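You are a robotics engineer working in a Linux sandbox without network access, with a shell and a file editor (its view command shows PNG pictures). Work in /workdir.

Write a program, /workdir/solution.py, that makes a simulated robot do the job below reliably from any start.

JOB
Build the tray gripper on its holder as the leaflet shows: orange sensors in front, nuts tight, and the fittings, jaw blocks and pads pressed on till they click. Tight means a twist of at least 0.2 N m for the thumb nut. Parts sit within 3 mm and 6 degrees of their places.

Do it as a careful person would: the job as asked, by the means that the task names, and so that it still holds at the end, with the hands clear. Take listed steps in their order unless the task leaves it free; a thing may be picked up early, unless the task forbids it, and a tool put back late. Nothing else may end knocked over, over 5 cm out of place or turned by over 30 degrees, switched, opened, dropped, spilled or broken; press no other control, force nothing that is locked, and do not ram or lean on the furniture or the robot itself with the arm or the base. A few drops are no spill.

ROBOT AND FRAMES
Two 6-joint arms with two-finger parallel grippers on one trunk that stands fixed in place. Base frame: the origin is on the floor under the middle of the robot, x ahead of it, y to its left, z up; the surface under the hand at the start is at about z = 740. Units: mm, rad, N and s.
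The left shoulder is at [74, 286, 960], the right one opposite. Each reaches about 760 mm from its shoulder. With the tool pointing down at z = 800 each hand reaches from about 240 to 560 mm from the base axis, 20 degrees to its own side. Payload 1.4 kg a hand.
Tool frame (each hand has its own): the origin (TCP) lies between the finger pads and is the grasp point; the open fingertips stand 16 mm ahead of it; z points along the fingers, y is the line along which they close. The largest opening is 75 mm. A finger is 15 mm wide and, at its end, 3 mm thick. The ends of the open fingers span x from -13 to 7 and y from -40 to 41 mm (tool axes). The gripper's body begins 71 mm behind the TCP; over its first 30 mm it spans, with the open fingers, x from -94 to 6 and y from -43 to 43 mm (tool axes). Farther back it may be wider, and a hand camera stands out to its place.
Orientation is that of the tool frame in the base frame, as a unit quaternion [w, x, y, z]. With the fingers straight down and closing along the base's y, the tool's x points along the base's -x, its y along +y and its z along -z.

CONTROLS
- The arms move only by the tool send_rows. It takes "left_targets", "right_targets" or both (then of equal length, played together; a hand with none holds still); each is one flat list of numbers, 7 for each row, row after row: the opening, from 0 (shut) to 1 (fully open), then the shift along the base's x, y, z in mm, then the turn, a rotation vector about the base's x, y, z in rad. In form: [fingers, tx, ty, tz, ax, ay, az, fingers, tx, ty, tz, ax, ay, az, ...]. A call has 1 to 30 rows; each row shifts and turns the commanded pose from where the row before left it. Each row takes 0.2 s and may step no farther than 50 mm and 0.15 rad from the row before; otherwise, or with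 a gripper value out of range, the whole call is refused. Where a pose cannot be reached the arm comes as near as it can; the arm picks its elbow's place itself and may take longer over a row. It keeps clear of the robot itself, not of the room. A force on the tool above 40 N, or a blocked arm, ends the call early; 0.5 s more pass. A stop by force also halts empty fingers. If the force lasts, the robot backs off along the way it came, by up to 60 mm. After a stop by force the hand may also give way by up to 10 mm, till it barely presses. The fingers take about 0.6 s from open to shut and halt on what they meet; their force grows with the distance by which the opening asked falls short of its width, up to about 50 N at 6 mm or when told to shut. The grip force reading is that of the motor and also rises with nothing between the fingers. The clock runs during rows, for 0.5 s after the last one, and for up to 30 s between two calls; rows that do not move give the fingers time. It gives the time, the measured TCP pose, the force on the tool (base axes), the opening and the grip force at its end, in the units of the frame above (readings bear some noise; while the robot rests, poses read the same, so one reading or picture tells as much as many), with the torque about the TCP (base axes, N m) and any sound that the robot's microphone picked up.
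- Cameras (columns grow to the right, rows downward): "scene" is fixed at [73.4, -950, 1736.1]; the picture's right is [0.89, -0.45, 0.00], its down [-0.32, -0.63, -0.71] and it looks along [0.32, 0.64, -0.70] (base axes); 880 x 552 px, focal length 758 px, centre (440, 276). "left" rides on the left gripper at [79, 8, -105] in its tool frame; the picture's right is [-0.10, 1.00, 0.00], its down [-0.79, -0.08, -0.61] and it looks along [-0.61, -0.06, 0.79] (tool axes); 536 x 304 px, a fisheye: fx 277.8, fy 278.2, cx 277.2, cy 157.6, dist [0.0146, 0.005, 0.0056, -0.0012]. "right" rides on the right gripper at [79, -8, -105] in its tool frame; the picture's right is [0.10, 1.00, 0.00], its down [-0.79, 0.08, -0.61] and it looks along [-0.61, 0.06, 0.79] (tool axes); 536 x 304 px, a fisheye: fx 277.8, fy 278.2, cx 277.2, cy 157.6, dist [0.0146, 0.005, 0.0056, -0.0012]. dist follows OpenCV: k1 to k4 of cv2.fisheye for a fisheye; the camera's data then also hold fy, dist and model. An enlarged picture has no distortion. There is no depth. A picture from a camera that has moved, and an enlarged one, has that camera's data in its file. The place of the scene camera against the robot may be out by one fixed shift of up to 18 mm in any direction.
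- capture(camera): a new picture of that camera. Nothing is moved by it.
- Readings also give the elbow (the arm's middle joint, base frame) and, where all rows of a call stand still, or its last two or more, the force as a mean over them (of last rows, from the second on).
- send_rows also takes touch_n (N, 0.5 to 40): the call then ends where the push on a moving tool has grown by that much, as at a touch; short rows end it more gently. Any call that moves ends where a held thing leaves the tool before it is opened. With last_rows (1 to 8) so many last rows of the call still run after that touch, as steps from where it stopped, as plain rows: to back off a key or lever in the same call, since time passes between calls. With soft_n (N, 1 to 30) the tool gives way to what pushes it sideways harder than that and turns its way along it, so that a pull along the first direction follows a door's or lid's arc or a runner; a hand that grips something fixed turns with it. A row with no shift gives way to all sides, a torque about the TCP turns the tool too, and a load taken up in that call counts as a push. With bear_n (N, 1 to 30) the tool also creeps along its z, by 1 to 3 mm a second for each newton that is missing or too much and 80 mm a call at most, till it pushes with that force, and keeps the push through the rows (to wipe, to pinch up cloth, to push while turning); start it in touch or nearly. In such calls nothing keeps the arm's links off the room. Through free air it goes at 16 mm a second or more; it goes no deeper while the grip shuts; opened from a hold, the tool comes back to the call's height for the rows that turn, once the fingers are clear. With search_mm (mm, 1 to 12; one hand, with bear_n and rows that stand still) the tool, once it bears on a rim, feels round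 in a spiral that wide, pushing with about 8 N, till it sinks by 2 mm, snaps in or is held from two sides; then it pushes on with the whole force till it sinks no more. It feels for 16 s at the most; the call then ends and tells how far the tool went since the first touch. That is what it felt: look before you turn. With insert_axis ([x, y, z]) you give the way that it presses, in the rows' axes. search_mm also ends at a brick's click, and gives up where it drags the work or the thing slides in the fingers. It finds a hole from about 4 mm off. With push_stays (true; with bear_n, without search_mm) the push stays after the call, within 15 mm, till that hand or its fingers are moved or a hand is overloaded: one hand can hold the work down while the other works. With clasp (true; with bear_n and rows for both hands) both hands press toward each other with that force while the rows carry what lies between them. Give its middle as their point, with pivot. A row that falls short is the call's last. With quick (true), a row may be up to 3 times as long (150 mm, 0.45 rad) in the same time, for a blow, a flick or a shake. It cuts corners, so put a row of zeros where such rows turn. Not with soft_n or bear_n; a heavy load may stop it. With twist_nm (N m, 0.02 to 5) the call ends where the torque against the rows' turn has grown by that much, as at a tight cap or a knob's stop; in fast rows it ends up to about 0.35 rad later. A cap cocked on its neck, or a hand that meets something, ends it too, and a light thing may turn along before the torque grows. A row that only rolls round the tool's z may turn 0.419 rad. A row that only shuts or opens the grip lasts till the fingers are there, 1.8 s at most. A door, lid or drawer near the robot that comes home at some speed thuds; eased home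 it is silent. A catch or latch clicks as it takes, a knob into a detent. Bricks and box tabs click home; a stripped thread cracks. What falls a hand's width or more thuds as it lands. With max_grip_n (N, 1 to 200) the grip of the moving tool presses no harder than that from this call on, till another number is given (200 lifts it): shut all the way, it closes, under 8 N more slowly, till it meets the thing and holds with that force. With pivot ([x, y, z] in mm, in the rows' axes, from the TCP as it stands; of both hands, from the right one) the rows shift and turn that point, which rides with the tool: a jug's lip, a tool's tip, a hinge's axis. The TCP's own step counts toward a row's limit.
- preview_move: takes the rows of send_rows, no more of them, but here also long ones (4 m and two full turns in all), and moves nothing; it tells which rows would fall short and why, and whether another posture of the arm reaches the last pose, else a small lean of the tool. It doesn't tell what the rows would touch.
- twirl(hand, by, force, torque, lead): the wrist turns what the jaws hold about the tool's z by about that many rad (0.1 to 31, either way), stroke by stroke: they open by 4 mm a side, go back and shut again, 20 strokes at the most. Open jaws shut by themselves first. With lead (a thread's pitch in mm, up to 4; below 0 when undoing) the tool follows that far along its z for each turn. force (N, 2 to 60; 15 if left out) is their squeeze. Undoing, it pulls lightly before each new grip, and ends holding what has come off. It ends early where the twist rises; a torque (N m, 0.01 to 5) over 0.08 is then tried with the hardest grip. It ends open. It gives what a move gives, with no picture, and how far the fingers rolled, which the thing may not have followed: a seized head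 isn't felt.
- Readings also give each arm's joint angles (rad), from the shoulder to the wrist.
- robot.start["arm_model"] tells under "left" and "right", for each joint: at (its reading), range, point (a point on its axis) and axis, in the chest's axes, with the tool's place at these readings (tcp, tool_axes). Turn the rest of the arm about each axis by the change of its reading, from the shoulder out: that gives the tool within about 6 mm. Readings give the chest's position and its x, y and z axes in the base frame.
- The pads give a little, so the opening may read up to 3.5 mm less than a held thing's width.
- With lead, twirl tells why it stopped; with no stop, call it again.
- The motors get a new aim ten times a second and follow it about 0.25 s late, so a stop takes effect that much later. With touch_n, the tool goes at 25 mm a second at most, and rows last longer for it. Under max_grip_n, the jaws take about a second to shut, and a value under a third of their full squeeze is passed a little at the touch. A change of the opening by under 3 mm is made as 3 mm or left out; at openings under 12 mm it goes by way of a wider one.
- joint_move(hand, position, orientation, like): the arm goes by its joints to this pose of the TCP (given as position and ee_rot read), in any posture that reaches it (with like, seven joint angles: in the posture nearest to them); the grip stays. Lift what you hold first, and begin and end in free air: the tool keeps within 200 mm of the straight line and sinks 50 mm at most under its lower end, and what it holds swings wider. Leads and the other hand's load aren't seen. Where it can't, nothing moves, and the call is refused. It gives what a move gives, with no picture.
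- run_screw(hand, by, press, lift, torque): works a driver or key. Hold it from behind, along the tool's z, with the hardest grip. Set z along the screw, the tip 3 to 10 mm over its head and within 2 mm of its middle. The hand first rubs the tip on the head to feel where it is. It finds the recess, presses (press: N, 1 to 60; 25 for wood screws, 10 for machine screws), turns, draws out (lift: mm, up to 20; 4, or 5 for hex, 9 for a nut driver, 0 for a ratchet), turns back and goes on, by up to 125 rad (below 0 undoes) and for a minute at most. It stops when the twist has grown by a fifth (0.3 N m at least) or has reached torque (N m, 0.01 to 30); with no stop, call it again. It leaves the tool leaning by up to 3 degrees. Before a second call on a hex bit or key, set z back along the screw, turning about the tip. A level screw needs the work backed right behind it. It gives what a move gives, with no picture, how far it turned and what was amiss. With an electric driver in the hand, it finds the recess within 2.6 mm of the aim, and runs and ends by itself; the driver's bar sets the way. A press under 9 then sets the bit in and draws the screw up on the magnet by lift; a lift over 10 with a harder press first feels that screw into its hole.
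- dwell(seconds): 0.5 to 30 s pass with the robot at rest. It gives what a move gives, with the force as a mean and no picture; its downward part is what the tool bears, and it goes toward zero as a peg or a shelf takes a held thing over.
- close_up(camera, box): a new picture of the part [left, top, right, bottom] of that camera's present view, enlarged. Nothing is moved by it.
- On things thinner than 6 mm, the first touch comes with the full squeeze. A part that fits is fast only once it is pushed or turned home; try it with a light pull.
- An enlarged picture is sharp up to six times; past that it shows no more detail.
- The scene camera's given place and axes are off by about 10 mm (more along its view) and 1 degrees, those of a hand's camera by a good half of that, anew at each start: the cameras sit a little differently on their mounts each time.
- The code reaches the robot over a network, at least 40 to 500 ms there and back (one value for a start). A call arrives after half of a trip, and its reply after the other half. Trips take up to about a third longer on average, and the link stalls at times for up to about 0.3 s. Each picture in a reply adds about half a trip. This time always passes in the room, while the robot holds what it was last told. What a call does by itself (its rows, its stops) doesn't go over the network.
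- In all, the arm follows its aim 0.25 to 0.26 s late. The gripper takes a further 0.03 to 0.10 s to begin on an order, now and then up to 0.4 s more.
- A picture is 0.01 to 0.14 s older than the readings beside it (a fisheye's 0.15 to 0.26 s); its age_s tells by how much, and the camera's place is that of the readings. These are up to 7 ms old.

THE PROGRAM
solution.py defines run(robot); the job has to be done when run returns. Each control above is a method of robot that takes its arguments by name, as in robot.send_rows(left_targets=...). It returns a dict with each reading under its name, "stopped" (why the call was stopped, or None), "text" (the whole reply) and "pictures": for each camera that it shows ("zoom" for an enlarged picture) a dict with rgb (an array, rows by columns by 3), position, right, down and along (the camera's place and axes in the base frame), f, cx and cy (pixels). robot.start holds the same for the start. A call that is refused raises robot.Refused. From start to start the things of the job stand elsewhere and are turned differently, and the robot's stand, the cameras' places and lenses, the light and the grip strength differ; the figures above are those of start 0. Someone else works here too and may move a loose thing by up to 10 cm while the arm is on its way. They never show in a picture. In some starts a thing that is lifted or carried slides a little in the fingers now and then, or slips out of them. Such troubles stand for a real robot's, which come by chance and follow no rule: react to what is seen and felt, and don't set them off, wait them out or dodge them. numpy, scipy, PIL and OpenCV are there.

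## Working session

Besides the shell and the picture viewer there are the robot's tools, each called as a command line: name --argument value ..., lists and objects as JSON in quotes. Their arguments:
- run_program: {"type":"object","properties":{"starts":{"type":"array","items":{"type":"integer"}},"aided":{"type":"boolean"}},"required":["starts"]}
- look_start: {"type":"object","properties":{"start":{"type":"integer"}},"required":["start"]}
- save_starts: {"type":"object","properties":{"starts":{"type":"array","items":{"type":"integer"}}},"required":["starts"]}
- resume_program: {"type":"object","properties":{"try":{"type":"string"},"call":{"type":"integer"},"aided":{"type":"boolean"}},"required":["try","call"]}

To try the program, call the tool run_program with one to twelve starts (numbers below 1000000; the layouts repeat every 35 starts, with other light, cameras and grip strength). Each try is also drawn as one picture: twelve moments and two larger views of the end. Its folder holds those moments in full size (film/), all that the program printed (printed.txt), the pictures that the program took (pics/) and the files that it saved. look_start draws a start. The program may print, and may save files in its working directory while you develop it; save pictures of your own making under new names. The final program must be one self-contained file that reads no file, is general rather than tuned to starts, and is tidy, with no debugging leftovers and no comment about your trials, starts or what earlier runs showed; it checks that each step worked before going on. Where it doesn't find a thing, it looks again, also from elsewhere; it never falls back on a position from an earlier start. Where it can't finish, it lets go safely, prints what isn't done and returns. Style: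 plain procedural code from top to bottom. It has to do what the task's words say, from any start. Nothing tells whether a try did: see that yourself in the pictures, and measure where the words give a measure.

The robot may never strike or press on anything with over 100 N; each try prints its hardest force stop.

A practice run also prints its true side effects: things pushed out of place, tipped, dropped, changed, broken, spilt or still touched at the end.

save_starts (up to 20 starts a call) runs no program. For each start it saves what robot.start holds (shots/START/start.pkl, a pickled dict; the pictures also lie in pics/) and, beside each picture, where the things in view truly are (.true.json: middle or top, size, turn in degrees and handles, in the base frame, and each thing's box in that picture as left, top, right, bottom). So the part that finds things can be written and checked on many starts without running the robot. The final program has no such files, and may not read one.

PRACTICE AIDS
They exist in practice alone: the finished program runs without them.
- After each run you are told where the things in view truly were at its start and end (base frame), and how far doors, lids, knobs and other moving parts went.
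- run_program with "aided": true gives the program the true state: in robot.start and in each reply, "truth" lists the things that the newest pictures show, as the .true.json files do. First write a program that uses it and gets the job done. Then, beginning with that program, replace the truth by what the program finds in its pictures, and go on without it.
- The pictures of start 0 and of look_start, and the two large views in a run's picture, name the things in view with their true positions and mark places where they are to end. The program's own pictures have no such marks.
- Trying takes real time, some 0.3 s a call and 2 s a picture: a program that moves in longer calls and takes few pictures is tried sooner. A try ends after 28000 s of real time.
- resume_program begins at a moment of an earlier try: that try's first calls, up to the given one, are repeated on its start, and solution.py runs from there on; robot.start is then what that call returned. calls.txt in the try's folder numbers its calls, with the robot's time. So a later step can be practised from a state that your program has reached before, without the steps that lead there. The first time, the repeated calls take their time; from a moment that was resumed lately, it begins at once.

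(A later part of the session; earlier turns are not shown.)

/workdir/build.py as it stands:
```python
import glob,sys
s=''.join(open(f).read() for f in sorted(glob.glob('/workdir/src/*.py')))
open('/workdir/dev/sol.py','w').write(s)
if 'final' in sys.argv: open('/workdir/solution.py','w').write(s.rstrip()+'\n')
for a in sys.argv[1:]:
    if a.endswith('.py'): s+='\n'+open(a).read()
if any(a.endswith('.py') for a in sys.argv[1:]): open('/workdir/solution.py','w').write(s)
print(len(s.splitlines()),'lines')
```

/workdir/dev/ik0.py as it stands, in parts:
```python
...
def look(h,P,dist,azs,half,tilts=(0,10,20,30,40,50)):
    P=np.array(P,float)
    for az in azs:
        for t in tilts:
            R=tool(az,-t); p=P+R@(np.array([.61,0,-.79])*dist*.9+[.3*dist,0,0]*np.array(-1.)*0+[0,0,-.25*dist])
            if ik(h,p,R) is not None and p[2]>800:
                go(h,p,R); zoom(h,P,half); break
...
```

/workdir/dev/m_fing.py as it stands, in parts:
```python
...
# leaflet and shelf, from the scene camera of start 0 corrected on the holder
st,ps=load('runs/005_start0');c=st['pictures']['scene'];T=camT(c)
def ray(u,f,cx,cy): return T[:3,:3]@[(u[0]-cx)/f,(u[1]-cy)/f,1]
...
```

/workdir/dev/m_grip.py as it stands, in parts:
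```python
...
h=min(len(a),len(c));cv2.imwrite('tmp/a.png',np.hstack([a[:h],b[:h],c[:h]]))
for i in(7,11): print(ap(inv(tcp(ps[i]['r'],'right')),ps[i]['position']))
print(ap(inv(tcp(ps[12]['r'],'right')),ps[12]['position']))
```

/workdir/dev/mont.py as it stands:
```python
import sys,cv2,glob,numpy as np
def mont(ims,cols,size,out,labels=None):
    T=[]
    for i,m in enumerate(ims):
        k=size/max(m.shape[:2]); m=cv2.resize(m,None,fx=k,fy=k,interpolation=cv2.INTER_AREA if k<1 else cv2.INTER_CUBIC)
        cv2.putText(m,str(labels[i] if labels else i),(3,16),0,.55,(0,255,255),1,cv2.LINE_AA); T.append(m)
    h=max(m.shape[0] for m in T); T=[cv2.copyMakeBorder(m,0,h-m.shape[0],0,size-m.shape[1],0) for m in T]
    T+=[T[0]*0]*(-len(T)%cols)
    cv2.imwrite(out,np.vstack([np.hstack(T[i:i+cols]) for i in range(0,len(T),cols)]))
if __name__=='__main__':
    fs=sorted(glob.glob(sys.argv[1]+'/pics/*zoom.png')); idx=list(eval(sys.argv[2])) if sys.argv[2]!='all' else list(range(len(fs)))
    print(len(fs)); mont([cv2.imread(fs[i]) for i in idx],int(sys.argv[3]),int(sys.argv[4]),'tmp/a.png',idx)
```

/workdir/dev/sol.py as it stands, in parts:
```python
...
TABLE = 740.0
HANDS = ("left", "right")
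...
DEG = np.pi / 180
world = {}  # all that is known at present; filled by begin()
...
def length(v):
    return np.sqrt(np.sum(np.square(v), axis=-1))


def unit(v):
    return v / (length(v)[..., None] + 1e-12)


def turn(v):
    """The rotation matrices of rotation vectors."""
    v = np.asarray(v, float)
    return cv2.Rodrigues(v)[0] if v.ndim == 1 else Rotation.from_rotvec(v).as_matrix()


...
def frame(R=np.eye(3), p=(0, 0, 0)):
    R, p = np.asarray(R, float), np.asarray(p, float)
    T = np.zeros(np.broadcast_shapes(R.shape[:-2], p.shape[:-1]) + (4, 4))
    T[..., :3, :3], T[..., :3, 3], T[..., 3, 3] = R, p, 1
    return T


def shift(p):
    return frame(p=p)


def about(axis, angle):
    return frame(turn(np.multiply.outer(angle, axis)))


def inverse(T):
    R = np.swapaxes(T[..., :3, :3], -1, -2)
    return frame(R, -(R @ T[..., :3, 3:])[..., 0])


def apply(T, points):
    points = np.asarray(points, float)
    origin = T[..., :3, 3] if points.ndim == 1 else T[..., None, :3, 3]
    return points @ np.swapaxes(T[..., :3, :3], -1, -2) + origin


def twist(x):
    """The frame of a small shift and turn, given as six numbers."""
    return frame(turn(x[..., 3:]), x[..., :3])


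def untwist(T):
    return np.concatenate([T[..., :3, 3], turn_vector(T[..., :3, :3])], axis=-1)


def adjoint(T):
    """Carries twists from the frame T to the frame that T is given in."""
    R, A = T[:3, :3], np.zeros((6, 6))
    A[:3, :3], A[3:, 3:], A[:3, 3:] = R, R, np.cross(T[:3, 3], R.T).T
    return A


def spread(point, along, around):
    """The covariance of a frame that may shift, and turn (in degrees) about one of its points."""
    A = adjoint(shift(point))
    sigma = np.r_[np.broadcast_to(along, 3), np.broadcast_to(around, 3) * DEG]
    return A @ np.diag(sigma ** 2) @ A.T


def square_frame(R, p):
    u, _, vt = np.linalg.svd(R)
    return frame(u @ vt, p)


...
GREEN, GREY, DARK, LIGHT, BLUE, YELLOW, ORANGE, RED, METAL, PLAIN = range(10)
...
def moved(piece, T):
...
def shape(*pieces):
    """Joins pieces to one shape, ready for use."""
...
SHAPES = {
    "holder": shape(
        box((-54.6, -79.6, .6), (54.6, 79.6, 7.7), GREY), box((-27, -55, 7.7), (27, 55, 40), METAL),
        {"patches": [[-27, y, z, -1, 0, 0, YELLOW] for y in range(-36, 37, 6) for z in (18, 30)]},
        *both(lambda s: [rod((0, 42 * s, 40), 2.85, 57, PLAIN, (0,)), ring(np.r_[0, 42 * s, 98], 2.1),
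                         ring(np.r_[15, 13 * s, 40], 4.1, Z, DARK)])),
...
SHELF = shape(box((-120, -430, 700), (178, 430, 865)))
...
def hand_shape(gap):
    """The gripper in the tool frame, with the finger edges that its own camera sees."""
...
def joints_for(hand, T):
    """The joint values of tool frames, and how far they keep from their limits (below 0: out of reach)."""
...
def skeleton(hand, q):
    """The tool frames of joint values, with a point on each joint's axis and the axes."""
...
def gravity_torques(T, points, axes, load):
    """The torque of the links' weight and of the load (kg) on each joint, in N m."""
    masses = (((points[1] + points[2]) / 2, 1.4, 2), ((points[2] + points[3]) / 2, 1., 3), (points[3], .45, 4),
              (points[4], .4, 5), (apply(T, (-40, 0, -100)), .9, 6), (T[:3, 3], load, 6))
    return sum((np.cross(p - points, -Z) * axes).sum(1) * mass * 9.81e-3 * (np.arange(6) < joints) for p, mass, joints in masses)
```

```bash
cd /workdir && cat > src/25_parts.py <<'E'
# ---------------------------------------------------------------------------------- parts
# Every part goes in along its own -z. Per kind: how it can rest on the table, the colour that
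# gives it away, its mass in kg, how many equal sides it has about z, how far it slides home,
# and where it is pinched: (point, closing axis, width, half sizes of the pinched face, cost).

def tipped(*degrees):
    return [about(Y, angle * DEG) for angle in degrees]


def rolled(*degrees):
    return [about(X, angle * DEG) for angle in degrees]


def level_pin(centre, side):
    """The frame of a lock pin whose knob starts at centre and points to that side."""
    return shift(centre) @ about(X, -side * np.pi / 2) @ shift(-27 * Z)


ROUND = 24
KINDS = {
    "holder": dict(rests=tipped(0), colour=YELLOW),
    "rack": dict(rests=tipped(0), colour=ORANGE),
    "block": dict(rests=tipped(0), colour=RED),
    "leaflet": dict(rests=tipped(0), colour=LIGHT),
    "stand": dict(rests=tipped(0), colour=LIGHT),
    "head": dict(rests=tipped(0, 90, -90, 180) + rolled(90), colour=LIGHT, mass=.7, sides=1, travel=48,
                 pinches=[((0, y, 20), X, 52, (0, 40, 11), abs(y) / 12) for y in (0, -45, 45)]
                 + [((0, y, 16), Z, 32, (24, 14, 0), 3) for y in (-52, 52)]),
    "adapter": dict(rests=tipped(0, 180), colour=DARK, mass=.15, sides=1, travel=58,
                    pinches=[((0, y, 6), X, 52, (0, 25, 4), abs(y) / 20) for y in (0, -30, 30)]),
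    "jaw": dict(rests=rolled(0, 90, 180) + tipped(90), colour=BLUE, mass=.15, sides=2, travel=9,
                pinches=[((x, 0, z), Y, 24, (14, 0, 12), abs(x) / 15) for x, z in ((0, 20), (-44, 16), (44, 16))]
                + [((x, 0, 16), Z, 32, (12, 11, 0), 1 + abs(x) / 15) for x in (0, -46, 46)]),
    "nut": dict(rests=tipped(0, 180, 90), colour=YELLOW, mass=.03, sides=12, travel=1,
                pinches=[((0, 0, 10), Y, 25.1, (3, 0, 5), 0)]),
    "pad": dict(rests=rolled(0, 90, 180) + tipped(90), colour=LIGHT, mass=.02, sides=2, travel=10,
                pinches=[((x, 0, 11), Y, 16, (12, 0, 7), abs(x) / 10) for x in (0, -24, 24)]
                + [((x, 0, 9.4), Z, 18.8, (12, 7, 0), 2) for x in (0, -24, 24)]),
    "buffer": dict(rests=tipped(0, 90, 75, 180), colour=DARK, mass=.01, sides=ROUND, travel=14,
                   pinches=[((0, 0, 22.5), Y, 16, (0, 0, 7), 0)]),
    "sensor": dict(rests=tipped(92, 76, 0, 180), colour=ORANGE, mass=.02, sides=ROUND, travel=13,
                   pinches=[((0, 0, z), Y, 12.4, (0, 0, 9), (z - 29) / 30) for z in (29, 37)]),
    "fitting": dict(rests=tipped(90, 75, 0, 180), colour=BLUE, mass=.02, sides=ROUND, travel=12,
                    pinches=[((0, 0, 28), Y, 14.9, (0, 0, 5.5), 0)]),
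    "pin": dict(rests=tipped(90, 80, 180), colour=RED, mass=.01, sides=ROUND, travel=27,
                pinches=[((0, 0, 34.5), Y, 14, (0, 0, 6), 0)]),
    "plate": dict(rests=rolled(90), colour=LIGHT, mass=.07, sides=2, travel=20,
                  pinches=[((x, 0, 97), Y, 4, (14, 0, 11), abs(x) / 20) for x in (0, -18, 18)]
                  + [((0, 0, z), X, 64, (0, 2, 20), 2) for z in (60, 88)]),
    "dowel": dict(rests=tipped(0, 90), colour=LIGHT, mass=.01, sides=ROUND, travel=15,
                  pinches=[((0, 0, 24), Y, 8, (0, 0, 5.5), 0)]),
}

# What the fixtures hold at first, in their own frames.
KIT = {
    "rack": [(kind, shift((x, y, z))) for kind, y, z in (("sensor", -24, 5), ("fitting", 24, 6)) for x in (-24, 24)],
    "stand": [("plate", shift((0, y, 4))) for y in (-22, 22)],
    "block": [("pin", level_pin((0, 32.2 * side, 23.8), side)) for side in (-1, 1)],
}
FIXTURES = ("holder", "rack", "block", "leaflet", "stand")
FILLED = {kind: shape(SHAPES[kind], *(moved(SHAPES[part], T) for part, T in KIT[kind])) for kind in KIT}

# The leaflet's steps: each part with its seat in the holder's frame (x to the back, y to the left).
STEPS = (
    [("dowel", shift((15, y, 25))) for y in (-13, 13)]
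    + [("adapter", shift((0, 0, 40))), ("head", shift((0, 0, 50)))]
    + [("nut", shift((0, y, 82))) for y in (-42, 42)]
    + [("fitting", shift((-6, y, 70))) for y in (-14, 14)]
    + [("jaw", shift((0, y, 82))) for y in (-75, 75)]
    + [("buffer", shift((47, y, 100))) for y in (-75, 75)]
    + [("sensor", shift((-47, y, 101))) for y in (-75, 75)]
    + [("plate", shift((0, y, 94))) for y in (-75, 75)]
    + [("pin", level_pin((0, 87 * side, 104), side)) for side in (-1, 1)]
    + [("pad", shift((0, y, 194))) for y in (-75, 75)])


def resting(kind, R, x=0., y=0.):
    """The frame of a thing that lies on the table, turned by R, with its middle over x, y."""
    body = SHAPES[kind]
    middle = R[:3, :3] @ (body["middle"] * (kind not in FIXTURES))
    lowest = 0 if kind in FIXTURES else (body["corners"] @ R[2, :3]).min()
    return frame(R[:3, :3], (x - middle[0], y - middle[1], TABLE - lowest))


E
cat > src/40_filter.py <<'E'
# ---------------------------------------------------------------------------------- the estimate
# world["x"] and world["P"] are the mean and covariance of all errors. An arm has, per joint, an
# offset, a give under weight, a play by direction and a wobble that changes as it moves. A thing
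# (a camera too) has a small twist on its frame, which is given in the frame of what it is on.

WOBBLE = np.array([.05, .05, .06, .15, .15, .15]) * DEG
ARM_MEAN = np.r_[np.zeros(6), 0, .03, .02, .6, .3, .3, -.08, -.02, -.02, -.03, -.05, -.03, np.zeros(6)] * DEG
ARM_SIGMA = np.r_[np.r_[.8, .6, .6, 2, 2, 2, 0, .05, .06, .4, .5, .5, .05, .04, .04, .1, .1, .1] * DEG, WOBBLE]


def new_errors(mean, covariance):
    """Adds entries to the estimate and gives their slice."""
    n = len(world["x"])
    world["x"] = np.r_[world["x"], mean]
    world["P"] = np.pad(world["P"], (0, len(mean)))
    world["P"][n:, n:] = covariance
    return slice(n, len(world["x"]))


def new_thing(kind):
    return {"kind": kind, "at": new_errors(np.zeros(6), np.eye(6)), "on": None, "base": np.eye(4), "known": False, "done": False}


def locate_hand(arm, read):
    """The true tool frame for a reading, and how it changes with the estimate."""
    _, points, axes = skeleton(arm["name"], joints_for(arm["name"], read)[0])
    load = KINDS[arm["holds"]["kind"]]["mass"] if arm["holds"] else 0
    factors = np.array([np.ones(6), gravity_torques(read, points, axes, load), arm["lag"], np.ones(6)])
    errors = (world["x"][arm["at"]].reshape(4, 6) * factors).sum(0)
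    T, J = np.eye(4), np.zeros((6, len(world["x"])))
    J[:, arm["at"]] = np.tile(np.c_[np.cross(points, axes), axes].T, 4) * factors.ravel()
    for point, axis, error in zip(points, axes, errors):
        R = turn(axis * error)
        T = T @ frame(R, point - R @ point)
    return T @ read, J


def locate(thing):
    """The frame of an arm's tool or of a thing in the base frame, and how it changes with the estimate."""
    if thing is None:
        return np.eye(4), np.zeros((6, len(world["x"])))
    if thing["kind"] == "hand":
        return locate_hand(thing, thing["read"])
    T, J = locate(thing["on"])
    T = T @ thing["base"] @ twist(world["x"][thing["at"]])
    J[:, thing["at"]] += adjoint(T)
    return T, J


def pose(thing):
    return locate(thing)[0]


def middle(thing):
    return apply(pose(thing), SHAPES[thing["kind"]]["middle"])


def relation(thing, other):
    """The frame of a thing in that of another, and how it changes (as a twist of the thing)."""
    (T, J), (U, K) = locate(thing), locate(other)
    return inverse(U) @ T, adjoint(inverse(T)) @ (J - K)


def reading_for(arm, T):
    """What the arm reads when its tool truly is at T."""
    read = T
    for _ in range(4):
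        read = read @ inverse(locate_hand(arm, read)[0]) @ T
    return read


def put(thing, on, base, covariance):
    """Gives a thing a new place and forgets the old one."""
    at = thing["at"]
    thing.update(on=on, base=base, known=True)
    world["x"][at], world["P"][at], world["P"][:, at] = 0, 0, 0
    world["P"][at, at] = covariance


def attach(thing, on):
    """Lets a thing ride on something else, from where it is."""
    base, H = relation(thing, on)
    A = np.eye(len(world["x"]))
    A[thing["at"]] = H
    world["P"] = A @ world["P"] @ A.T
    world["x"][thing["at"]] = 0
    thing.update(on=on, base=base)


def loosen(thing, covariance):
    world["P"][thing["at"], thing["at"]] += covariance


def play(thing, along, around, point=None):
    """A covariance for a thing that shifts and turns about its middle, with the axes of the base frame."""
    A = adjoint(frame(pose(thing)[:3, :3].T, SHAPES[thing["kind"]]["middle"] if point is None else point))
    return without_spin(thing["kind"], A @ spread(np.zeros(3), along, around) @ A.T)


def without_spin(kind, covariance):
    keep = np.r_[np.ones(5), 1e-2 if KINDS[kind].get("sides") == ROUND else 1]
    return covariance * np.outer(keep, keep)


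def shake(arm, amount, extra=0.):
    """After a move of that many rad, part of the wobble is new."""
    at, kept = slice(arm["at"].stop - 6, arm["at"].stop), np.exp(-amount / .6)
    world["x"][at] *= kept
    world["P"][at] *= kept
    world["P"][:, at] *= kept
    world["P"][at, at] += np.diag(WOBBLE ** 2) * (1 - kept ** 2 + extra)


def correct(measure, weight, pull=0.):
    """Takes in a measurement: measure() gives values h and their change; they cost h.weight.h / 2 - pull.h."""
    x, P = world["x"].copy(), world["P"]
    for _ in range(3):
        h, H = measure()
        gain = P @ H.T @ np.linalg.inv(np.eye(len(h)) + weight @ H @ P @ H.T)
        world["x"] = x + gain @ (pull - weight @ (h - H @ (world["x"] - x)))
    P = P - gain @ weight @ (H @ P)
    world["P"] = (P + P.T) / 2


def correct_relation(thing, other, T, weight, pull=0.):
    """Takes in that a thing is at T in the frame of another, in the directions that have weight."""
    def measure():
        U, H = relation(thing, other)
        return untwist(inverse(T) @ U), H
    correct(measure, weight, pull)


def things(*kinds):
    return [t for t in world["things"] if t["known"] and (not kinds or t["kind"] in kinds)]


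def bodies(but=()):
    """The shapes and frames of all that stands about."""
    return [(SHAPES[t["kind"]], pose(t)) for t in things() if not any(t is b for b in but)] + [(SHELF, np.eye(4))]


E
cat > src/50_vision.py <<'E'
# ---------------------------------------------------------------------------------- pictures

def project(pic, points):
    """The pixels of points in the camera's frame."""
    xy, z = points[..., :2], points[..., 2:]
    if "dist" not in pic:
        return xy / np.maximum(z, 1) * pic["f"] + pic["centre"]
    r = length(xy)[..., None] + 1e-9
    angle = np.arctan2(r, z)
    return xy / r * angle * np.polyval([*pic["dist"][::-1], 1], angle * angle) * pic["f"] + pic["centre"]


def rays(pic, pixels):
    """The directions, in the camera's frame, in which pixels look."""
    xy = (pixels - pic["centre"]) / pic["f"]
    if "dist" not in pic:
        return unit(np.c_[xy, np.ones(len(xy))])
    r = angle = length(xy) + 1e-9
    for _ in range(4):
        angle = r / np.polyval([*pic["dist"][::-1], 1], angle * angle)
    return np.c_[xy * (np.sin(angle) / r)[:, None], np.cos(angle)]


def lens_of(data):
    lens = {"f": np.array([data["f"], data.get("fy", data["f"])]), "centre": np.array([data["cx"], data["cy"]]) - .5,
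            "size": np.array(data["rgb"].shape[1::-1])}
    return {**lens, "dist": np.array(data["dist"])} if data.get("model") == "fisheye" else lens


def camera_frame(data):
    return square_frame(np.array([data["right"], data["down"], data["along"]]).T, data["position"])


def colour_maps(arm, rgb):
    """Which pixels have which colour, judged against the table's green."""
    logs = np.log(cv2.GaussianBlur(rgb, (0, 0), 1.) + 4)
    a, b, level = logs[..., 0] - logs[..., 1], logs[..., 2] - logs[..., 1], logs.mean(2)
    table = (np.abs(a - arm["green"][0]) < .09) & (np.abs(b - arm["green"][1]) < .09) & (level > 3.4)
    if table.mean() > .08:
        arm["green"] = np.array([np.median(values[table]) for values in (a, b, level)])
    a, b, level = a - arm["green"][0] - .24, b - arm["green"][1] - .14, level - arm["green"][2]
    dull = (np.abs(a) < .3) & (np.abs(b) < .33)
    grey = dull & (a > -.14)
    dark = dull & (level < -.55) & ((a > -.14) | (level < -1.))
    return np.stack([(np.abs(a + .24) < .1) & (np.abs(b + .14) < .14) & ~dark, grey, dark, grey & (level > -.5),
                     (b > .2) & (a < -.1) | (b > .35), (b < -.45) & (a < .45), (b < -.4) & (a > .33),
                     (a > .5) & (b > -.45)], axis=-1).astype(np.float32)


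def edge_maps(smooth):
    """How surely an edge runs through each pixel, for eight directions."""
    gx, gy = (cv2.Sobel(smooth, cv2.CV_32F, *order) / 8 for order in ((1, 0), (0, 1)))
    xx, xy, yy = ((p * q).sum(2) for p, q in ((gx, gx), (gx, gy), (gy, gy)))
    noise = float(np.sqrt(np.median((xx + yy)[::4, ::4])))
    across = [np.sqrt(np.abs(xx * c * c + xy * (2 * c * s) + yy * s * s))
              for k in range(8) for c, s in [(float(np.cos(k * np.pi / 8)), float(np.sin(k * np.pi / 8)))]]
    sure = np.stack([np.maximum(across[k] - 1.5 * across[k - 4] - noise, 0) for k in range(8)], axis=-1)
    return sure / (sure + 2), noise


def read_picture(arm, data):
    """Prepares a picture of an arm's camera, and takes over the arm's reading from it."""
    arm["read"] = camera_frame(data) @ inverse(arm["camera"]["base"])
    rgb = np.asarray(data["rgb"], np.float32)
    smooth = cv2.GaussianBlur(16 * np.sqrt(rgb + 4), (0, 0), .8)
    edges, noise = edge_maps(smooth)
    pic = {**lens_of(data), "arm": arm, "smooth": smooth, "noise": noise, "hand": hand_shape(arm["gap"]),
           "edges": [edges], "colours": [colour_maps(arm, rgb)]}
    for _ in range(5):
        pic["edges"].append(cv2.GaussianBlur(cv2.dilate(pic["edges"][-1], np.ones((3, 3)))[::2, ::2], (3, 3), .7))
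        pic["colours"].append(cv2.pyrDown(pic["colours"][-1]))
    return pic


def inside(pic, pixels, border=3):
    return ((pixels > border) & (pixels < pic["size"] - 1 - border)).all(-1)


def look_up(maps, level, pixels, channels):
    values = maps[level]
    column, row = (np.clip(pixels[..., i] / 2 ** level + .5, 0, values.shape[1 - i] - 1).astype(int) for i in (0, 1))
    return values[row, column, channels]


def hidden(eye, points, blockers, shrink=.3):
    """Which points cannot be seen from the eye."""
    hit = np.zeros(len(points), bool)
    for body, T in blockers:
        start, way = apply(inverse(T), eye), (points - eye) @ T[:3, :3]
        t = np.clip(way @ (body["middle"] - start) / (way * way).sum(1), 0, 1)
        near = np.flatnonzero(~hit & (length(start + t[:, None] * way - body["middle"]) < body["radius"] - shrink))
        for planes in body["planes"] if len(near) else ():
            rate = way[near] @ planes[:, :3].T + 1e-9
            t = -(planes[:, :3] @ start + planes[:, 3] + shrink) / rate
            enter, leave = np.where(rate < 0, t, 0).max(1), np.where(rate > 0, t, 1).min(1)
            hit[near] |= np.maximum(enter, 0) < np.minimum(leave, 1)
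    return hit


def outline(body, eye):
    """The edge points of a shape that face the eye, with their directions."""
    edges = body["edges"]
    sight = unit(eye - edges[:, :3])
    rows = [edges[np.maximum((sight * edges[:, 6:9]).sum(1), (sight * edges[:, 9:]).sum(1)) > .1, :6]]
    for foot, top, radius in ((r[:3], r[3:6], r[6]) for r in body["rods"]):
        axis, count = unit(top - foot), int(np.clip(length(top - foot) / 1.5, 3, 14))
        away = eye - foot - axis * ((eye - foot) @ axis)
        cosine = radius / length(away)
        for side in (-1, 1) if length(away) > .2 * length(eye - foot) and cosine < 1 else ():
            out = cosine * unit(away) + side * np.sqrt(1 - cosine ** 2) * np.cross(axis, unit(away))
            points = foot + radius * out + np.outer((np.arange(count) + .5) / count, top - foot)
            rows.append(np.c_[points, np.tile(axis, (count, 1))])
    rows = np.vstack(rows)
    return rows[:, :3], rows[:, 3:]


def coloured(body, up):
    """The patches of a shape that have a known colour when that direction is up."""
    patches = body["patches"].copy()
    patches[(patches[:, 6] == METAL) & (patches[:, 3:6] @ up > .9), 6] = LIGHT
    return patches[patches[:, 6] < METAL]


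def in_view(pic, body, C, blockers):
    """The edge points (with directions) and the patches of a shape, at C from the camera, that the picture shows."""
    camera = pose(pic["arm"]["camera"])
    T, eye = camera @ C, inverse(C)[:3, 3]
    points, directions = outline(body, eye)
    patches = coloured(body, T[2, :3])
    patches = patches[(unit(eye - patches[:, :3]) * patches[:, 3:6]).sum(1) > .2]
    every = np.vstack([points, patches[:, :3]])
    seen = inside(pic, project(pic, apply(C, every))) & (apply(C, every)[:, 2] > 10)
    seen[seen] = ~hidden(camera[:3, 3], apply(T, every[seen]), blockers + [(body, T)])
    if body is not pic["hand"]:
        seen[seen] = ~hidden(camera[:3, 3], apply(T, every[seen]), [(pic["hand"], pose(pic["arm"]))], -.7)
    return points[seen[:len(points)]], directions[seen[:len(points)]], patches[seen[len(points):]]


def image_edges(pic, C, points, directions):
    """The pixels of edge points, their normals, and how the pixels move with a twist of the thing."""
    pixels = project(pic, apply(C, points))
    slopes = np.stack([project(pic, apply(C, points + .01 * e)) - pixels for e in (X, Y, Z)], axis=-1) / .01
    along = unit((slopes @ directions[:, :, None])[..., 0])
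    moves = np.concatenate([slopes, np.cross(points[:, None], slopes)], axis=-1)
    return pixels, along[:, ::-1] * [-1, 1], moves


def search(pic, C, covariance, points, directions, patches):
    """The twist at which edges and colours agree best, found by a swarm that narrows step by step."""
    random = world["random"]
    keep = random.permutation(len(points))[:110]
    points, directions, patches = points[keep], directions[keep], patches[random.permutation(len(patches))[:50]]
    _, normals, moves = image_edges(pic, C, points, directions)
    stiffness, prior = np.einsum("nij,nik->jk", moves, moves) / len(points), np.linalg.inv(covariance)
    scale = np.sqrt(np.trace(stiffness @ covariance))
    turns = np.round(np.arctan2(normals[:, 1], normals[:, 0]) * 8 / np.pi).astype(int) % 8
    every, colours = np.vstack([points, patches[:, :3]]), patches[:, 6].astype(int)
    swarm = 1.4 * random.standard_normal((900, 6)) @ np.linalg.cholesky(covariance).T
    swarm[:300] *= random.random((300, 1))
    while True:
        scale *= .55
        level = int(np.clip(np.log2(scale / 1.3), 0, 5))
        pixels = project(pic, apply(C @ twist(swarm), every))
        score = look_up(pic["edges"], level, pixels[:, :len(points)], turns).mean(1) - .002 * (swarm @ prior * swarm).sum(1)
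        if len(patches):
            score += .6 * look_up(pic["colours"], max(level - 1, 0), pixels[:, len(points):], colours).sum(1) / (len(patches) + 2)
        best = swarm[np.argsort(-score)[:25]]
        if scale < 1.2:
            return best[0]
        jitter = np.linalg.cholesky(np.linalg.inv(2 * prior + stiffness / (.4 * scale) ** 2))
        swarm = np.vstack([best, best[(25 * random.random(275) ** 2).astype(int)] + random.standard_normal((275, 6)) @ jitter.T])


def edge_peaks(pic, pixels, normals, reach):
    """Where, along each normal, the picture has edges, and how strong they are."""
    steps = np.arange(-reach - 1, reach + 1.01, .5)
    profile = 0
    for aside in (-1.5, 0, 1.5):
        at = (pixels[:, None] + steps[:, None] * normals[:, None] + aside * normals[:, None, ::-1] * [1, -1]).astype(np.float32)
        profile = profile + cv2.remap(pic["smooth"], at[..., 0], at[..., 1], cv2.INTER_CUBIC, borderMode=cv2.BORDER_REPLICATE) / 3
    slope = length(profile[:, 2:] - profile[:, :-2])
    before, here, after = slope[:, :-2], slope[:, 1:-1], slope[:, 2:]
    peak = (here >= before) & (here > after) & (here > .8 + 1.5 * pic["noise"])
    return steps[2:-2] + .25 * (before - after) / np.minimum(before - 2 * here + after, -1e-6), np.where(peak, np.minimum(here, 20), 0)


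def match(pic, body, start, covariance, blockers):
    """Fits a shape to a picture, from the frame start in the camera's. None if too little of it is in view."""
    view = in_view(pic, body, start, blockers)
    if len(view[0]) < 12:
        return None
    covariance = covariance + spread(body["middle"], .1, .1)
    C = start @ twist(search(pic, start, covariance, *view))
    points, directions, patches = in_view(pic, body, C, blockers)
    if len(points) < 12:
        return None
    distance = length(apply(C, points.mean(0)))
    blur = max(.55, .12 * pic["f"][0] / distance)
    prior, rows = np.linalg.inv(4 * covariance), np.arange(len(points))
    for width in (3 * blur, 2 * blur, 1.3 * blur, blur):
        pixels, normals, moves = image_edges(pic, C, points, directions)
        offsets, strengths = edge_peaks(pic, pixels, normals, np.ceil(2.5 * width))
        J, step, so_far = np.einsum("ni,nij->nj", normals, moves), np.zeros(6), untwist(inverse(start) @ C)
        for _ in range(3):
            chosen = (strengths / (1 + ((offsets - (J @ step)[:, None]) / width) ** 2)).argmax(1)
            found, offset = strengths[rows, chosen] > 0, offsets[rows, chosen]
            weights = found / (1 + ((offset - J @ step) / width) ** 2) ** 2 / (2 * blur) ** 2
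            weight = J.T @ (J * weights[:, None])
            step = np.linalg.solve(weight + prior, J.T @ (weights * offset) - prior @ so_far)
        C = C @ twist(step)
    hits = found & (np.abs(offset - J @ step) < 1.5 * blur)
    agree = look_up(pic["colours"], 0, project(pic, apply(C, patches[:, :3])), patches[:, 6].astype(int))

    # The shape itself is not exact, which limits what one picture can tell.
    size, slack = np.sqrt(points.var(0).sum()), .06 + .25 * distance / pic["f"][0]
    sight = unit(inverse(C)[:3, 3] - points.mean(0))
    floor = spread(points.mean(0), slack, 1.5 * slack / size / DEG)
    floor[:3, :3] += np.outer(sight, sight) * (distance * slack / size) ** 2
    damping = np.linalg.inv(np.eye(6) + weight @ floor)
    weight, pull = damping @ weight, damping @ (J.T @ (weights * (offset - J @ step)))
    off = pull + weight @ untwist(inverse(start) @ C)
    surprise = off @ np.linalg.pinv(weight + weight @ covariance @ weight, 1e-9, True) @ off
    return {"C": C, "weight": (weight + weight.T) / 2, "pull": pull, "surprise": surprise, "count": len(points),
            "edges": hits.mean(), "colours": (agree.sum() + 1) / (len(agree) + 1), "scale": distance / pic["f"][0]}


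def convincing(fit, edges=.5):
    return fit is not None and fit["edges"] > edges and fit["colours"] > .6 and fit["count"] * (fit["edges"] - .3) > 5


def try_fit(pic, thing, extra=0., body=None):
    C, H = relation(thing, pic["arm"]["camera"])
    return match(pic, body or SHAPES[thing["kind"]], C, H @ world["P"] @ H.T + extra, bodies(but=[thing]))


def accept(pic, thing, fit):
    correct_relation(thing, pic["arm"]["camera"], fit["C"], fit["weight"], fit["pull"])
    thing["seen"] = world["pictures"]


def observe(pic, thing, moved_by=None):
    """Takes in what a picture shows of a thing; with moved_by (a covariance) also where it has moved that much."""
    fit, extra = try_fit(pic, thing), 0.
    if moved_by is not None and not (convincing(fit, .7) and fit["surprise"] < 16):
        other = try_fit(pic, thing, moved_by)
        if convincing(other) and (not convincing(fit) or fit["surprise"] > 16 or other["edges"] > fit["edges"] + .1):
            fit, extra = other, moved_by
    if not convincing(fit) or fit["surprise"] > 30:
        return False
    loosen(thing, extra)
    accept(pic, thing, fit)
    return True


def observe_fingers(pic):
    """The fingers in the picture tell how the camera sits on the hand."""
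    arm = pic["arm"]
    C, H = relation(arm, arm["camera"])
    fit = match(pic, pic["hand"], C, H @ world["P"] @ H.T, [])
    if not convincing(fit, .6):
        return False
    accept(pic, arm, fit)
    return True


def take_bearings(pic, but=()):
    """Takes in the things that stand firm in a picture, the largest first."""
    view, count = inverse(pose(pic["arm"]["camera"])), 0
    for thing in sorted(things(), key=lambda t: (t["kind"] not in FIXTURES, -SHAPES[t["kind"]]["radius"])):
        body = SHAPES[thing["kind"]]
        if thing["kind"] == "leaflet" or any(thing is b for b in but) or thing["on"] and thing["on"]["kind"] == "hand":
            continue
        corners = apply(view @ pose(thing), body["edges"][::4, :3])
        large = body["radius"] * pic["f"][0] / length(corners.mean(0)) > 30
        if count < 5 and large and (inside(pic, project(pic, corners)) & (corners[:, 2] > 10)).mean() > .25:
            count += observe(pic, thing)
    return count


# ---------------------------------------------------------------------------------- finding things

def table_points(pic, pixels, height=0.):
    """Where the rays of pixels meet a level at that height over the table."""
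    camera = pose(pic["arm"]["camera"])
    way = rays(pic, pixels) @ camera[:3, :3].T
    return camera[:3, 3] + way * ((TABLE + height - camera[2, 3]) / np.minimum(way[:, 2], -.05))[:, None]


def open_pixels(pic):
    """The pixels that show the table, or something on it that is not known yet."""
    width, height = pic["size"]
    grid = np.stack(np.meshgrid(np.arange(2, width, 4.), np.arange(2, height, 4.)), axis=-1)
    points, eye = table_points(pic, grid.reshape(-1, 2)), pose(pic["arm"]["camera"])[:3, 3]
    hands = [(hand_shape(world[h]["gap"]), pose(world[h])) for h in HANDS]
    taken = hidden(eye, points, bodies(), -3.5) | hidden(eye, points, hands, -2.5) | (length(points - eye) > 620)
    free = cv2.resize((~taken).reshape(grid.shape[:2]).astype(np.uint8), (width, height), interpolation=cv2.INTER_NEAREST)
    green = cv2.erode((pic["colours"][0][..., GREEN] > 0).astype(np.uint8), np.ones((5, 5)))
    top = np.zeros_like(free)
    if green.any():
        cv2.fillConvexPoly(top, cv2.convexHull(cv2.findNonZero(green)), 1)
    return cv2.erode(free, np.ones((3, 3))) & top


def blobs(pic, mask):
    """The connected spots of a mask, largest first: their pixels and their area on the table."""
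    count, labels, stats, centres = cv2.connectedComponentsWithStats(mask.astype(np.uint8))
    scales = length(table_points(pic, centres, 15) - pose(pic["arm"]["camera"])[:3, 3]) / pic["f"][0]
    areas = stats[:, 4] * scales ** 2
    return [(np.argwhere(labels == i)[:, ::-1].astype(float), areas[i])
            for i in np.argsort(-areas) if i and stats[i, 4] >= 6 and areas[i] > 8]


def guess(pic, kind, rest, pixels, area, free):
    """Lays a thing on a spot in many ways, and gives the frame whose colours agree best, with their share."""
    body, random = FILLED.get(kind, SHAPES[kind]), world["random"]
    base = resting(kind, rest) @ np.eye(4)
    patches = coloured(body, base[2, :3])
    points, normals, colours = apply(base, patches[:, :3]), patches[:, 3:6] @ base[:3, :3].T, patches[:, 6].astype(int)
    seeds = points[(colours == KINDS[kind]["colour"]) & (normals[:, 2] > -.1)]
    count = int(np.clip(2 * area, 600, 2500))
    seeds, yaws = seeds[random.integers(len(seeds), size=count)], about(Z, random.uniform(0, 2 * np.pi, count))
    targets = table_points(pic, pixels[random.integers(len(pixels), size=count)], seeds[:, 2] - TABLE)
    places = shift(targets) @ yaws @ shift(-seeds)
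    keep = random.permutation(np.flatnonzero(normals[:, 2] > -.1))[:70]
    view = inverse(pose(pic["arm"]["camera"])) @ places
    spots = apply(view, points[keep])
    facing = (unit(spots) * (normals[keep] @ np.swapaxes(view[:, :3, :3], 1, 2))).sum(-1) < -.2
    at = project(pic, spots)
    known = look_up([free[..., None]], 0, at, 0) * inside(pic, at)
    agree = np.where(known, look_up(pic["colours"], 0, at, colours[keep]), .5)
    share = (agree * facing).sum(1) / (facing.sum(1) + .2)
    return places[share.argmax()] @ base, share.max()


def stands_alone(pic, body, T, free):
    """The share of green round a thing's outline, as far as nothing known is there."""
    corners = project(pic, apply(inverse(pose(pic["arm"]["camera"])) @ T, body["corners"]))
    mask = np.zeros_like(free)
    cv2.fillConvexPoly(mask, cv2.convexHull(corners.round().astype(np.int32)), 1)
    around = (cv2.dilate(mask, np.ones((13, 13))) - cv2.dilate(mask, np.ones((5, 5)))) & free
    return (pic["colours"][0][..., GREEN] * around).sum() / (around.sum() + 1e-9)


def try_place(pic, thing, T, reach):
    """Fits a thing that may rest on the table within reach of T."""
    body = FILLED.get(thing["kind"], SHAPES[thing["kind"]])
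    put(thing, None, T, np.eye(6))
    put(thing, None, T, play(thing, (60, 60, .3), (.3, .3, 12)))
    C, H = relation(thing, pic["arm"]["camera"])
    sight = unit(inverse(C)[:3, 3] - body["middle"])
    across = np.c_[np.eye(3) - np.outer(sight, sight), np.zeros((3, 3))] @ adjoint(shift(-body["middle"])) / reach
    covariance = np.linalg.inv(np.linalg.inv(H @ world["P"] @ H.T + 1e-9 * np.eye(6)) + across.T @ across)
    fit = match(pic, body, C, covariance, bodies(but=[thing]))
    thing["known"] = False
    return fit and {**fit, "T": T, "merit": fit["edges"] + .5 * fit["colours"] + fit["edges"] * fit["count"] / 2000}


def settle(pic, thing, fit):
    """Makes a fit from try_place the thing's place."""
    put(thing, None, fit["T"], np.eye(6))
    loose = thing["kind"] not in FIXTURES
    put(thing, None, fit["T"], play(thing, (60, 60, .3 if loose else .1), (.3, .3, 30) if loose else (.05, .05, 30)))
    accept(pic, thing, fit)
    attach(thing, None)
    for kind, T in KIT.get(thing["kind"], ()):
        part = next(t for t in world["things"] if t["kind"] == kind and not t["known"])
        sigma = {"plate": ((.4, .4, .1), (1.5, .3, .3)), "pin": ((.3, .3, .5), (1.2, .7, 0))}.get(kind, ((.25, .25, .1), (.7, .7, 0)))
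        put(part, thing, T, spread(KINDS[kind]["travel"] / 2 * Z, *sigma))


def identify(pic, thing, pixels, area, free):
    """The best way in which a spot can be that thing, or None."""
    kind, fits = thing["kind"], []
    body = FILLED.get(kind, SHAPES[kind])
    for rest in KINDS[kind]["rests"]:
        T, share = guess(pic, kind, rest, pixels, area, free)
        centre = apply(T, body["middle"] * (kind not in FIXTURES))
        upright_round = KINDS[kind].get("sides", 1) > 2 and abs(rest[2, 2]) > .9
        for yaw in (0, 90) if kind == "stand" else (0,) if upright_round or kind in ("leaflet", "block") else (0, 180):
            if share > .65:
                fits.append(try_place(pic, thing, shift(centre) @ about(Z, yaw * DEG) @ shift(-centre) @ T, 2 + .06 * body["radius"]))
    camera = pose(pic["arm"]["camera"])
    fits = [fit for fit in fits if convincing(fit, .55) and fit["colours"] > .7
            and (kind in FIXTURES or stands_alone(pic, body, camera @ fit["C"], free) > .6)]
    return max(fits, key=lambda fit: fit["merit"], default=None)


SPOT_AREAS = {"holder": (200, 3e3), "rack": (40, 2e3), "block": (40, 600), "leaflet": (5e3, 1e6), "stand": (3e3, 4e4),
              "head": (1200, 3e4), "adapter": (2500, 3e4), "jaw": (700, 2e4), "nut": (200, 3e3), "pad": (400, 1.5e4),
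              "buffer": (100, 1e3), "sensor": (60, 800), "fitting": (25, 400), "pin": (70, 600), "plate": (1500, 2e4),
              "dowel": (8, 400)}


def recognise(pic, kinds):
    """Looks in a picture for the things of these kinds whose place is not known. Gives the open pixels that are left."""
    free = open_pixels(pic)
    for kind in kinds:
        colour = pic["colours"][0][..., KINDS[kind]["colour"]] > 0
        tried = np.zeros_like(free)
        while thing := next((t for t in world["things"] if t["kind"] == kind and not t["known"]), None):
            low, high = SPOT_AREAS[kind]
            spot = next(((p, a) for p, a in blobs(pic, colour & (free > tried)) if low < a < high), None)
            if spot is None:
                break
            fit = identify(pic, thing, *spot, free)
            if fit:
                settle(pic, thing, fit)
                free = open_pixels(pic)
            else:
                tried[tuple(spot[0].astype(int).T[::-1])] = 1
    return free


E
sed -i 's/base = resting(kind, rest) @ np.eye(4)/base = resting(kind, rest)/' src/50_vision.py
cat > src/90_run.py <<'E'
# ---------------------------------------------------------------------------------- the job

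def begin(robot):
    """Sets up the estimate from the first readings."""
    world.clear()
    world.update(robot=robot, x=np.zeros(0), P=np.zeros((0, 0)), random=np.random.default_rng(0), pictures=0)
    for hand in HANDS:
        world[hand] = {"kind": "hand", "name": hand, "at": new_errors(ARM_MEAN, np.diag(ARM_SIGMA ** 2)), "holds": None,
                       "lag": np.zeros(6), "green": np.array([-.25, -.16, 4.6]), "read": tool_reading(robot.start, hand)}
    note(robot.start)
    for hand in HANDS:
        arm, data = world[hand], robot.start["pictures"][hand]
        arm.update(camera=new_thing("camera"), lens=lens_of(data))
        put(arm["camera"], arm, inverse(arm["read"]) @ camera_frame(data), spread(np.zeros(3), 5, .6))
    world["things"] = [new_thing(kind) for kind in FIXTURES + tuple(kind for kind, _ in STEPS)]


E
cat > src/70_motion.py <<'E'
# ---------------------------------------------------------------------------------- moving

def tool_reading(reply, hand):
    w, x, y, z = reply[hand + "_ee_rot"]
    return frame(Rotation.from_quat([x, y, z, w]).as_matrix(), reply[hand + "_position"])


def note(reply):
    """Takes over the readings of a reply."""
    for hand in HANDS:
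        arm = world[hand]
        arm.update(read=tool_reading(reply, hand), gap=reply[hand + "_finger_gap"])


E
python3 build.py
cat > dev/tv.py <<'E'
# offline test: start pictures
import sys,time,pickle,json,types
import sol
from sol import *
from mont import mont
NAMES={'adapter plate':'adapter','gripper head':'head','dowel pin':'dowel','finger plate':'plate','lock pin':'pin','tray sensor':'sensor','rubber buffer':'buffer','thumb nut':'nut','air fitting':'fitting','jaw block':'jaw','finger pad':'pad'}
def overlay(pic,rgb,k=1,free=None):
    im=cv2.resize(cv2.convertScaleAbs(rgb[...,::-1].copy(),alpha=1.3),None,fx=k,fy=k,interpolation=cv2.INTER_CUBIC)
    if free is not None: im[cv2.resize(free,None,fx=k,fy=k,interpolation=0)==0,0]+=40
    for t in things()+[pic['arm']]:
        body=pic['hand'] if t['kind']=='hand' else SHAPES[t['kind']]
        C=relation(t,pic['arm']['camera'])[0];p,d,_=in_view(pic,body,C,bodies(but=[t]))
        col=(0,0,255) if t.get('seen')==world['pictures'] else (0,255,255)
        for a in project(pic,apply(C,p)): cv2.circle(im,tuple(int(v) for v in ((a+.5)*k-.5)*16),10,col,-1,cv2.LINE_AA,4)
    return im
if __name__=='__main__':
    ims=[]
    for s in eval(sys.argv[1]):
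        st=pickle.load(open(f'/workdir/shots/{s}/start.pkl','rb'));begin(types.SimpleNamespace(start=st));t0=time.time()
        for h in HANDS:
            world['pictures']+=1
            pic=read_picture(world[h],st['pictures'][h]);ok=observe_fingers(pic);take_bearings(pic)
            free=recognise(pic,FIXTURES+('head','adapter','jaw','nut','pad'));ims.append(overlay(pic,st['pictures'][h]['rgb'],1.25,free))
            print(s,h,ok,np.round(world['x'][world[h]['camera']['at']][:3],1),end=' ')
        print(round(time.time()-t0,1),[(t['kind'],*np.round(pose(t)[:2,3]).astype(int).tolist(),round(np.arctan2(pose(t)[1,0],pose(t)[0,0])/DEG)) for t in things() if t['on'] is None])
    mont(ims,3,670,'/workdir/tmp/a.png')
E
cd dev && python3 tv.py "range(6)"
```

```text
1024 lines
0 left True [ 4.2 -2.5 -4.3] 0 right True [ 0.9  4.2 -2.4] 5.6 [('holder', 438, -51, -1), ('rack', 328, -330, -1), ('block', 437, -403, 179), ('stand', 495, -268, -1), ('adapter', 560, 66, -107), ('head', 383, 222, -161), ('nut', 327, -47, -160), ('nut', 374, -158, 110), ('jaw', 522, 243, 28), ('pad', 709, -245, -88), ('pad', 716, -138, -86)]
1 left True [ 3.2 -1.1 -0.4] 1 right True [ 4.2  4.7 -5.2] 6.1 [('stand', 547, -117, -180), ('adapter', 488, 505, 43), ('head', 436, 327, -18), ('nut', 311, 183, -68), ('nut', 412, 83, 142), ('jaw', 551, 180, 112), ('jaw', 619, 291, 0), ('pad', 706, 199, -86), ('pad', 473, 44, 0)]
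2 left True [ 0.5  0.5 -5.1] 2 right True [-4.2  2.3 -1.7] 5.8 [('holder', 481, 5, 2), ('rack', 386, -281, 2), ('stand', 550, -209, -177), ('adapter', 597, 31, -59), ('head', 429, 387, -170), ('nut', 304, 80, -104), ('nut', 407, 59, 16), ('jaw', 567, 313, -173), ('pad', 693, 61, 98), ('pad', 621, -305, 168)]
3 left True [ 4.9 -2.3  2.7] 3 right True [ 2.2  2.7 10.5] 6.6 [('holder', 431, 47, -2), ('rack', 317, -230, -2), ('block', 426, -304, 178), ('stand', 485, -170, 179), ('adapter', 354, 409, -5), ('head', 374, 257, -83), ('nut', 283, 17, 11), ('nut', 262, 162, 148), ('jaw', 611, 196, -96)]
4 left True [-0.4  1.3  6. ] 4 right True [ 0.2 -5.3  2.9] 6.4 [('holder', 427, -63, -3), ('rack', 305, -335, -3), ('block', 411, -413, 177), ('stand', 475, -282, -3), ('adapter', 500, 329, -6), ('head', 330, 184, -11), ('nut', 442, 94, -148), ('nut', 273, 46, -113), ('jaw', 529, 72, -78), ('jaw', 478, 181, -179), ('pad', 516, -438, 177), ('pad', 458, -338, -4)]
5 left True [ 0.6  2.6 -4.3] 5 right True [-1.8  1.3 -3. ] 2.7 [('holder', 533, 100, 0), ('rack', 426, -179, 0), ('adapter', 433, 456, 121), ('nut', 362, 184, 83), ('nut', 449, 131, 170), ('jaw', 550, 485, 71)]
```

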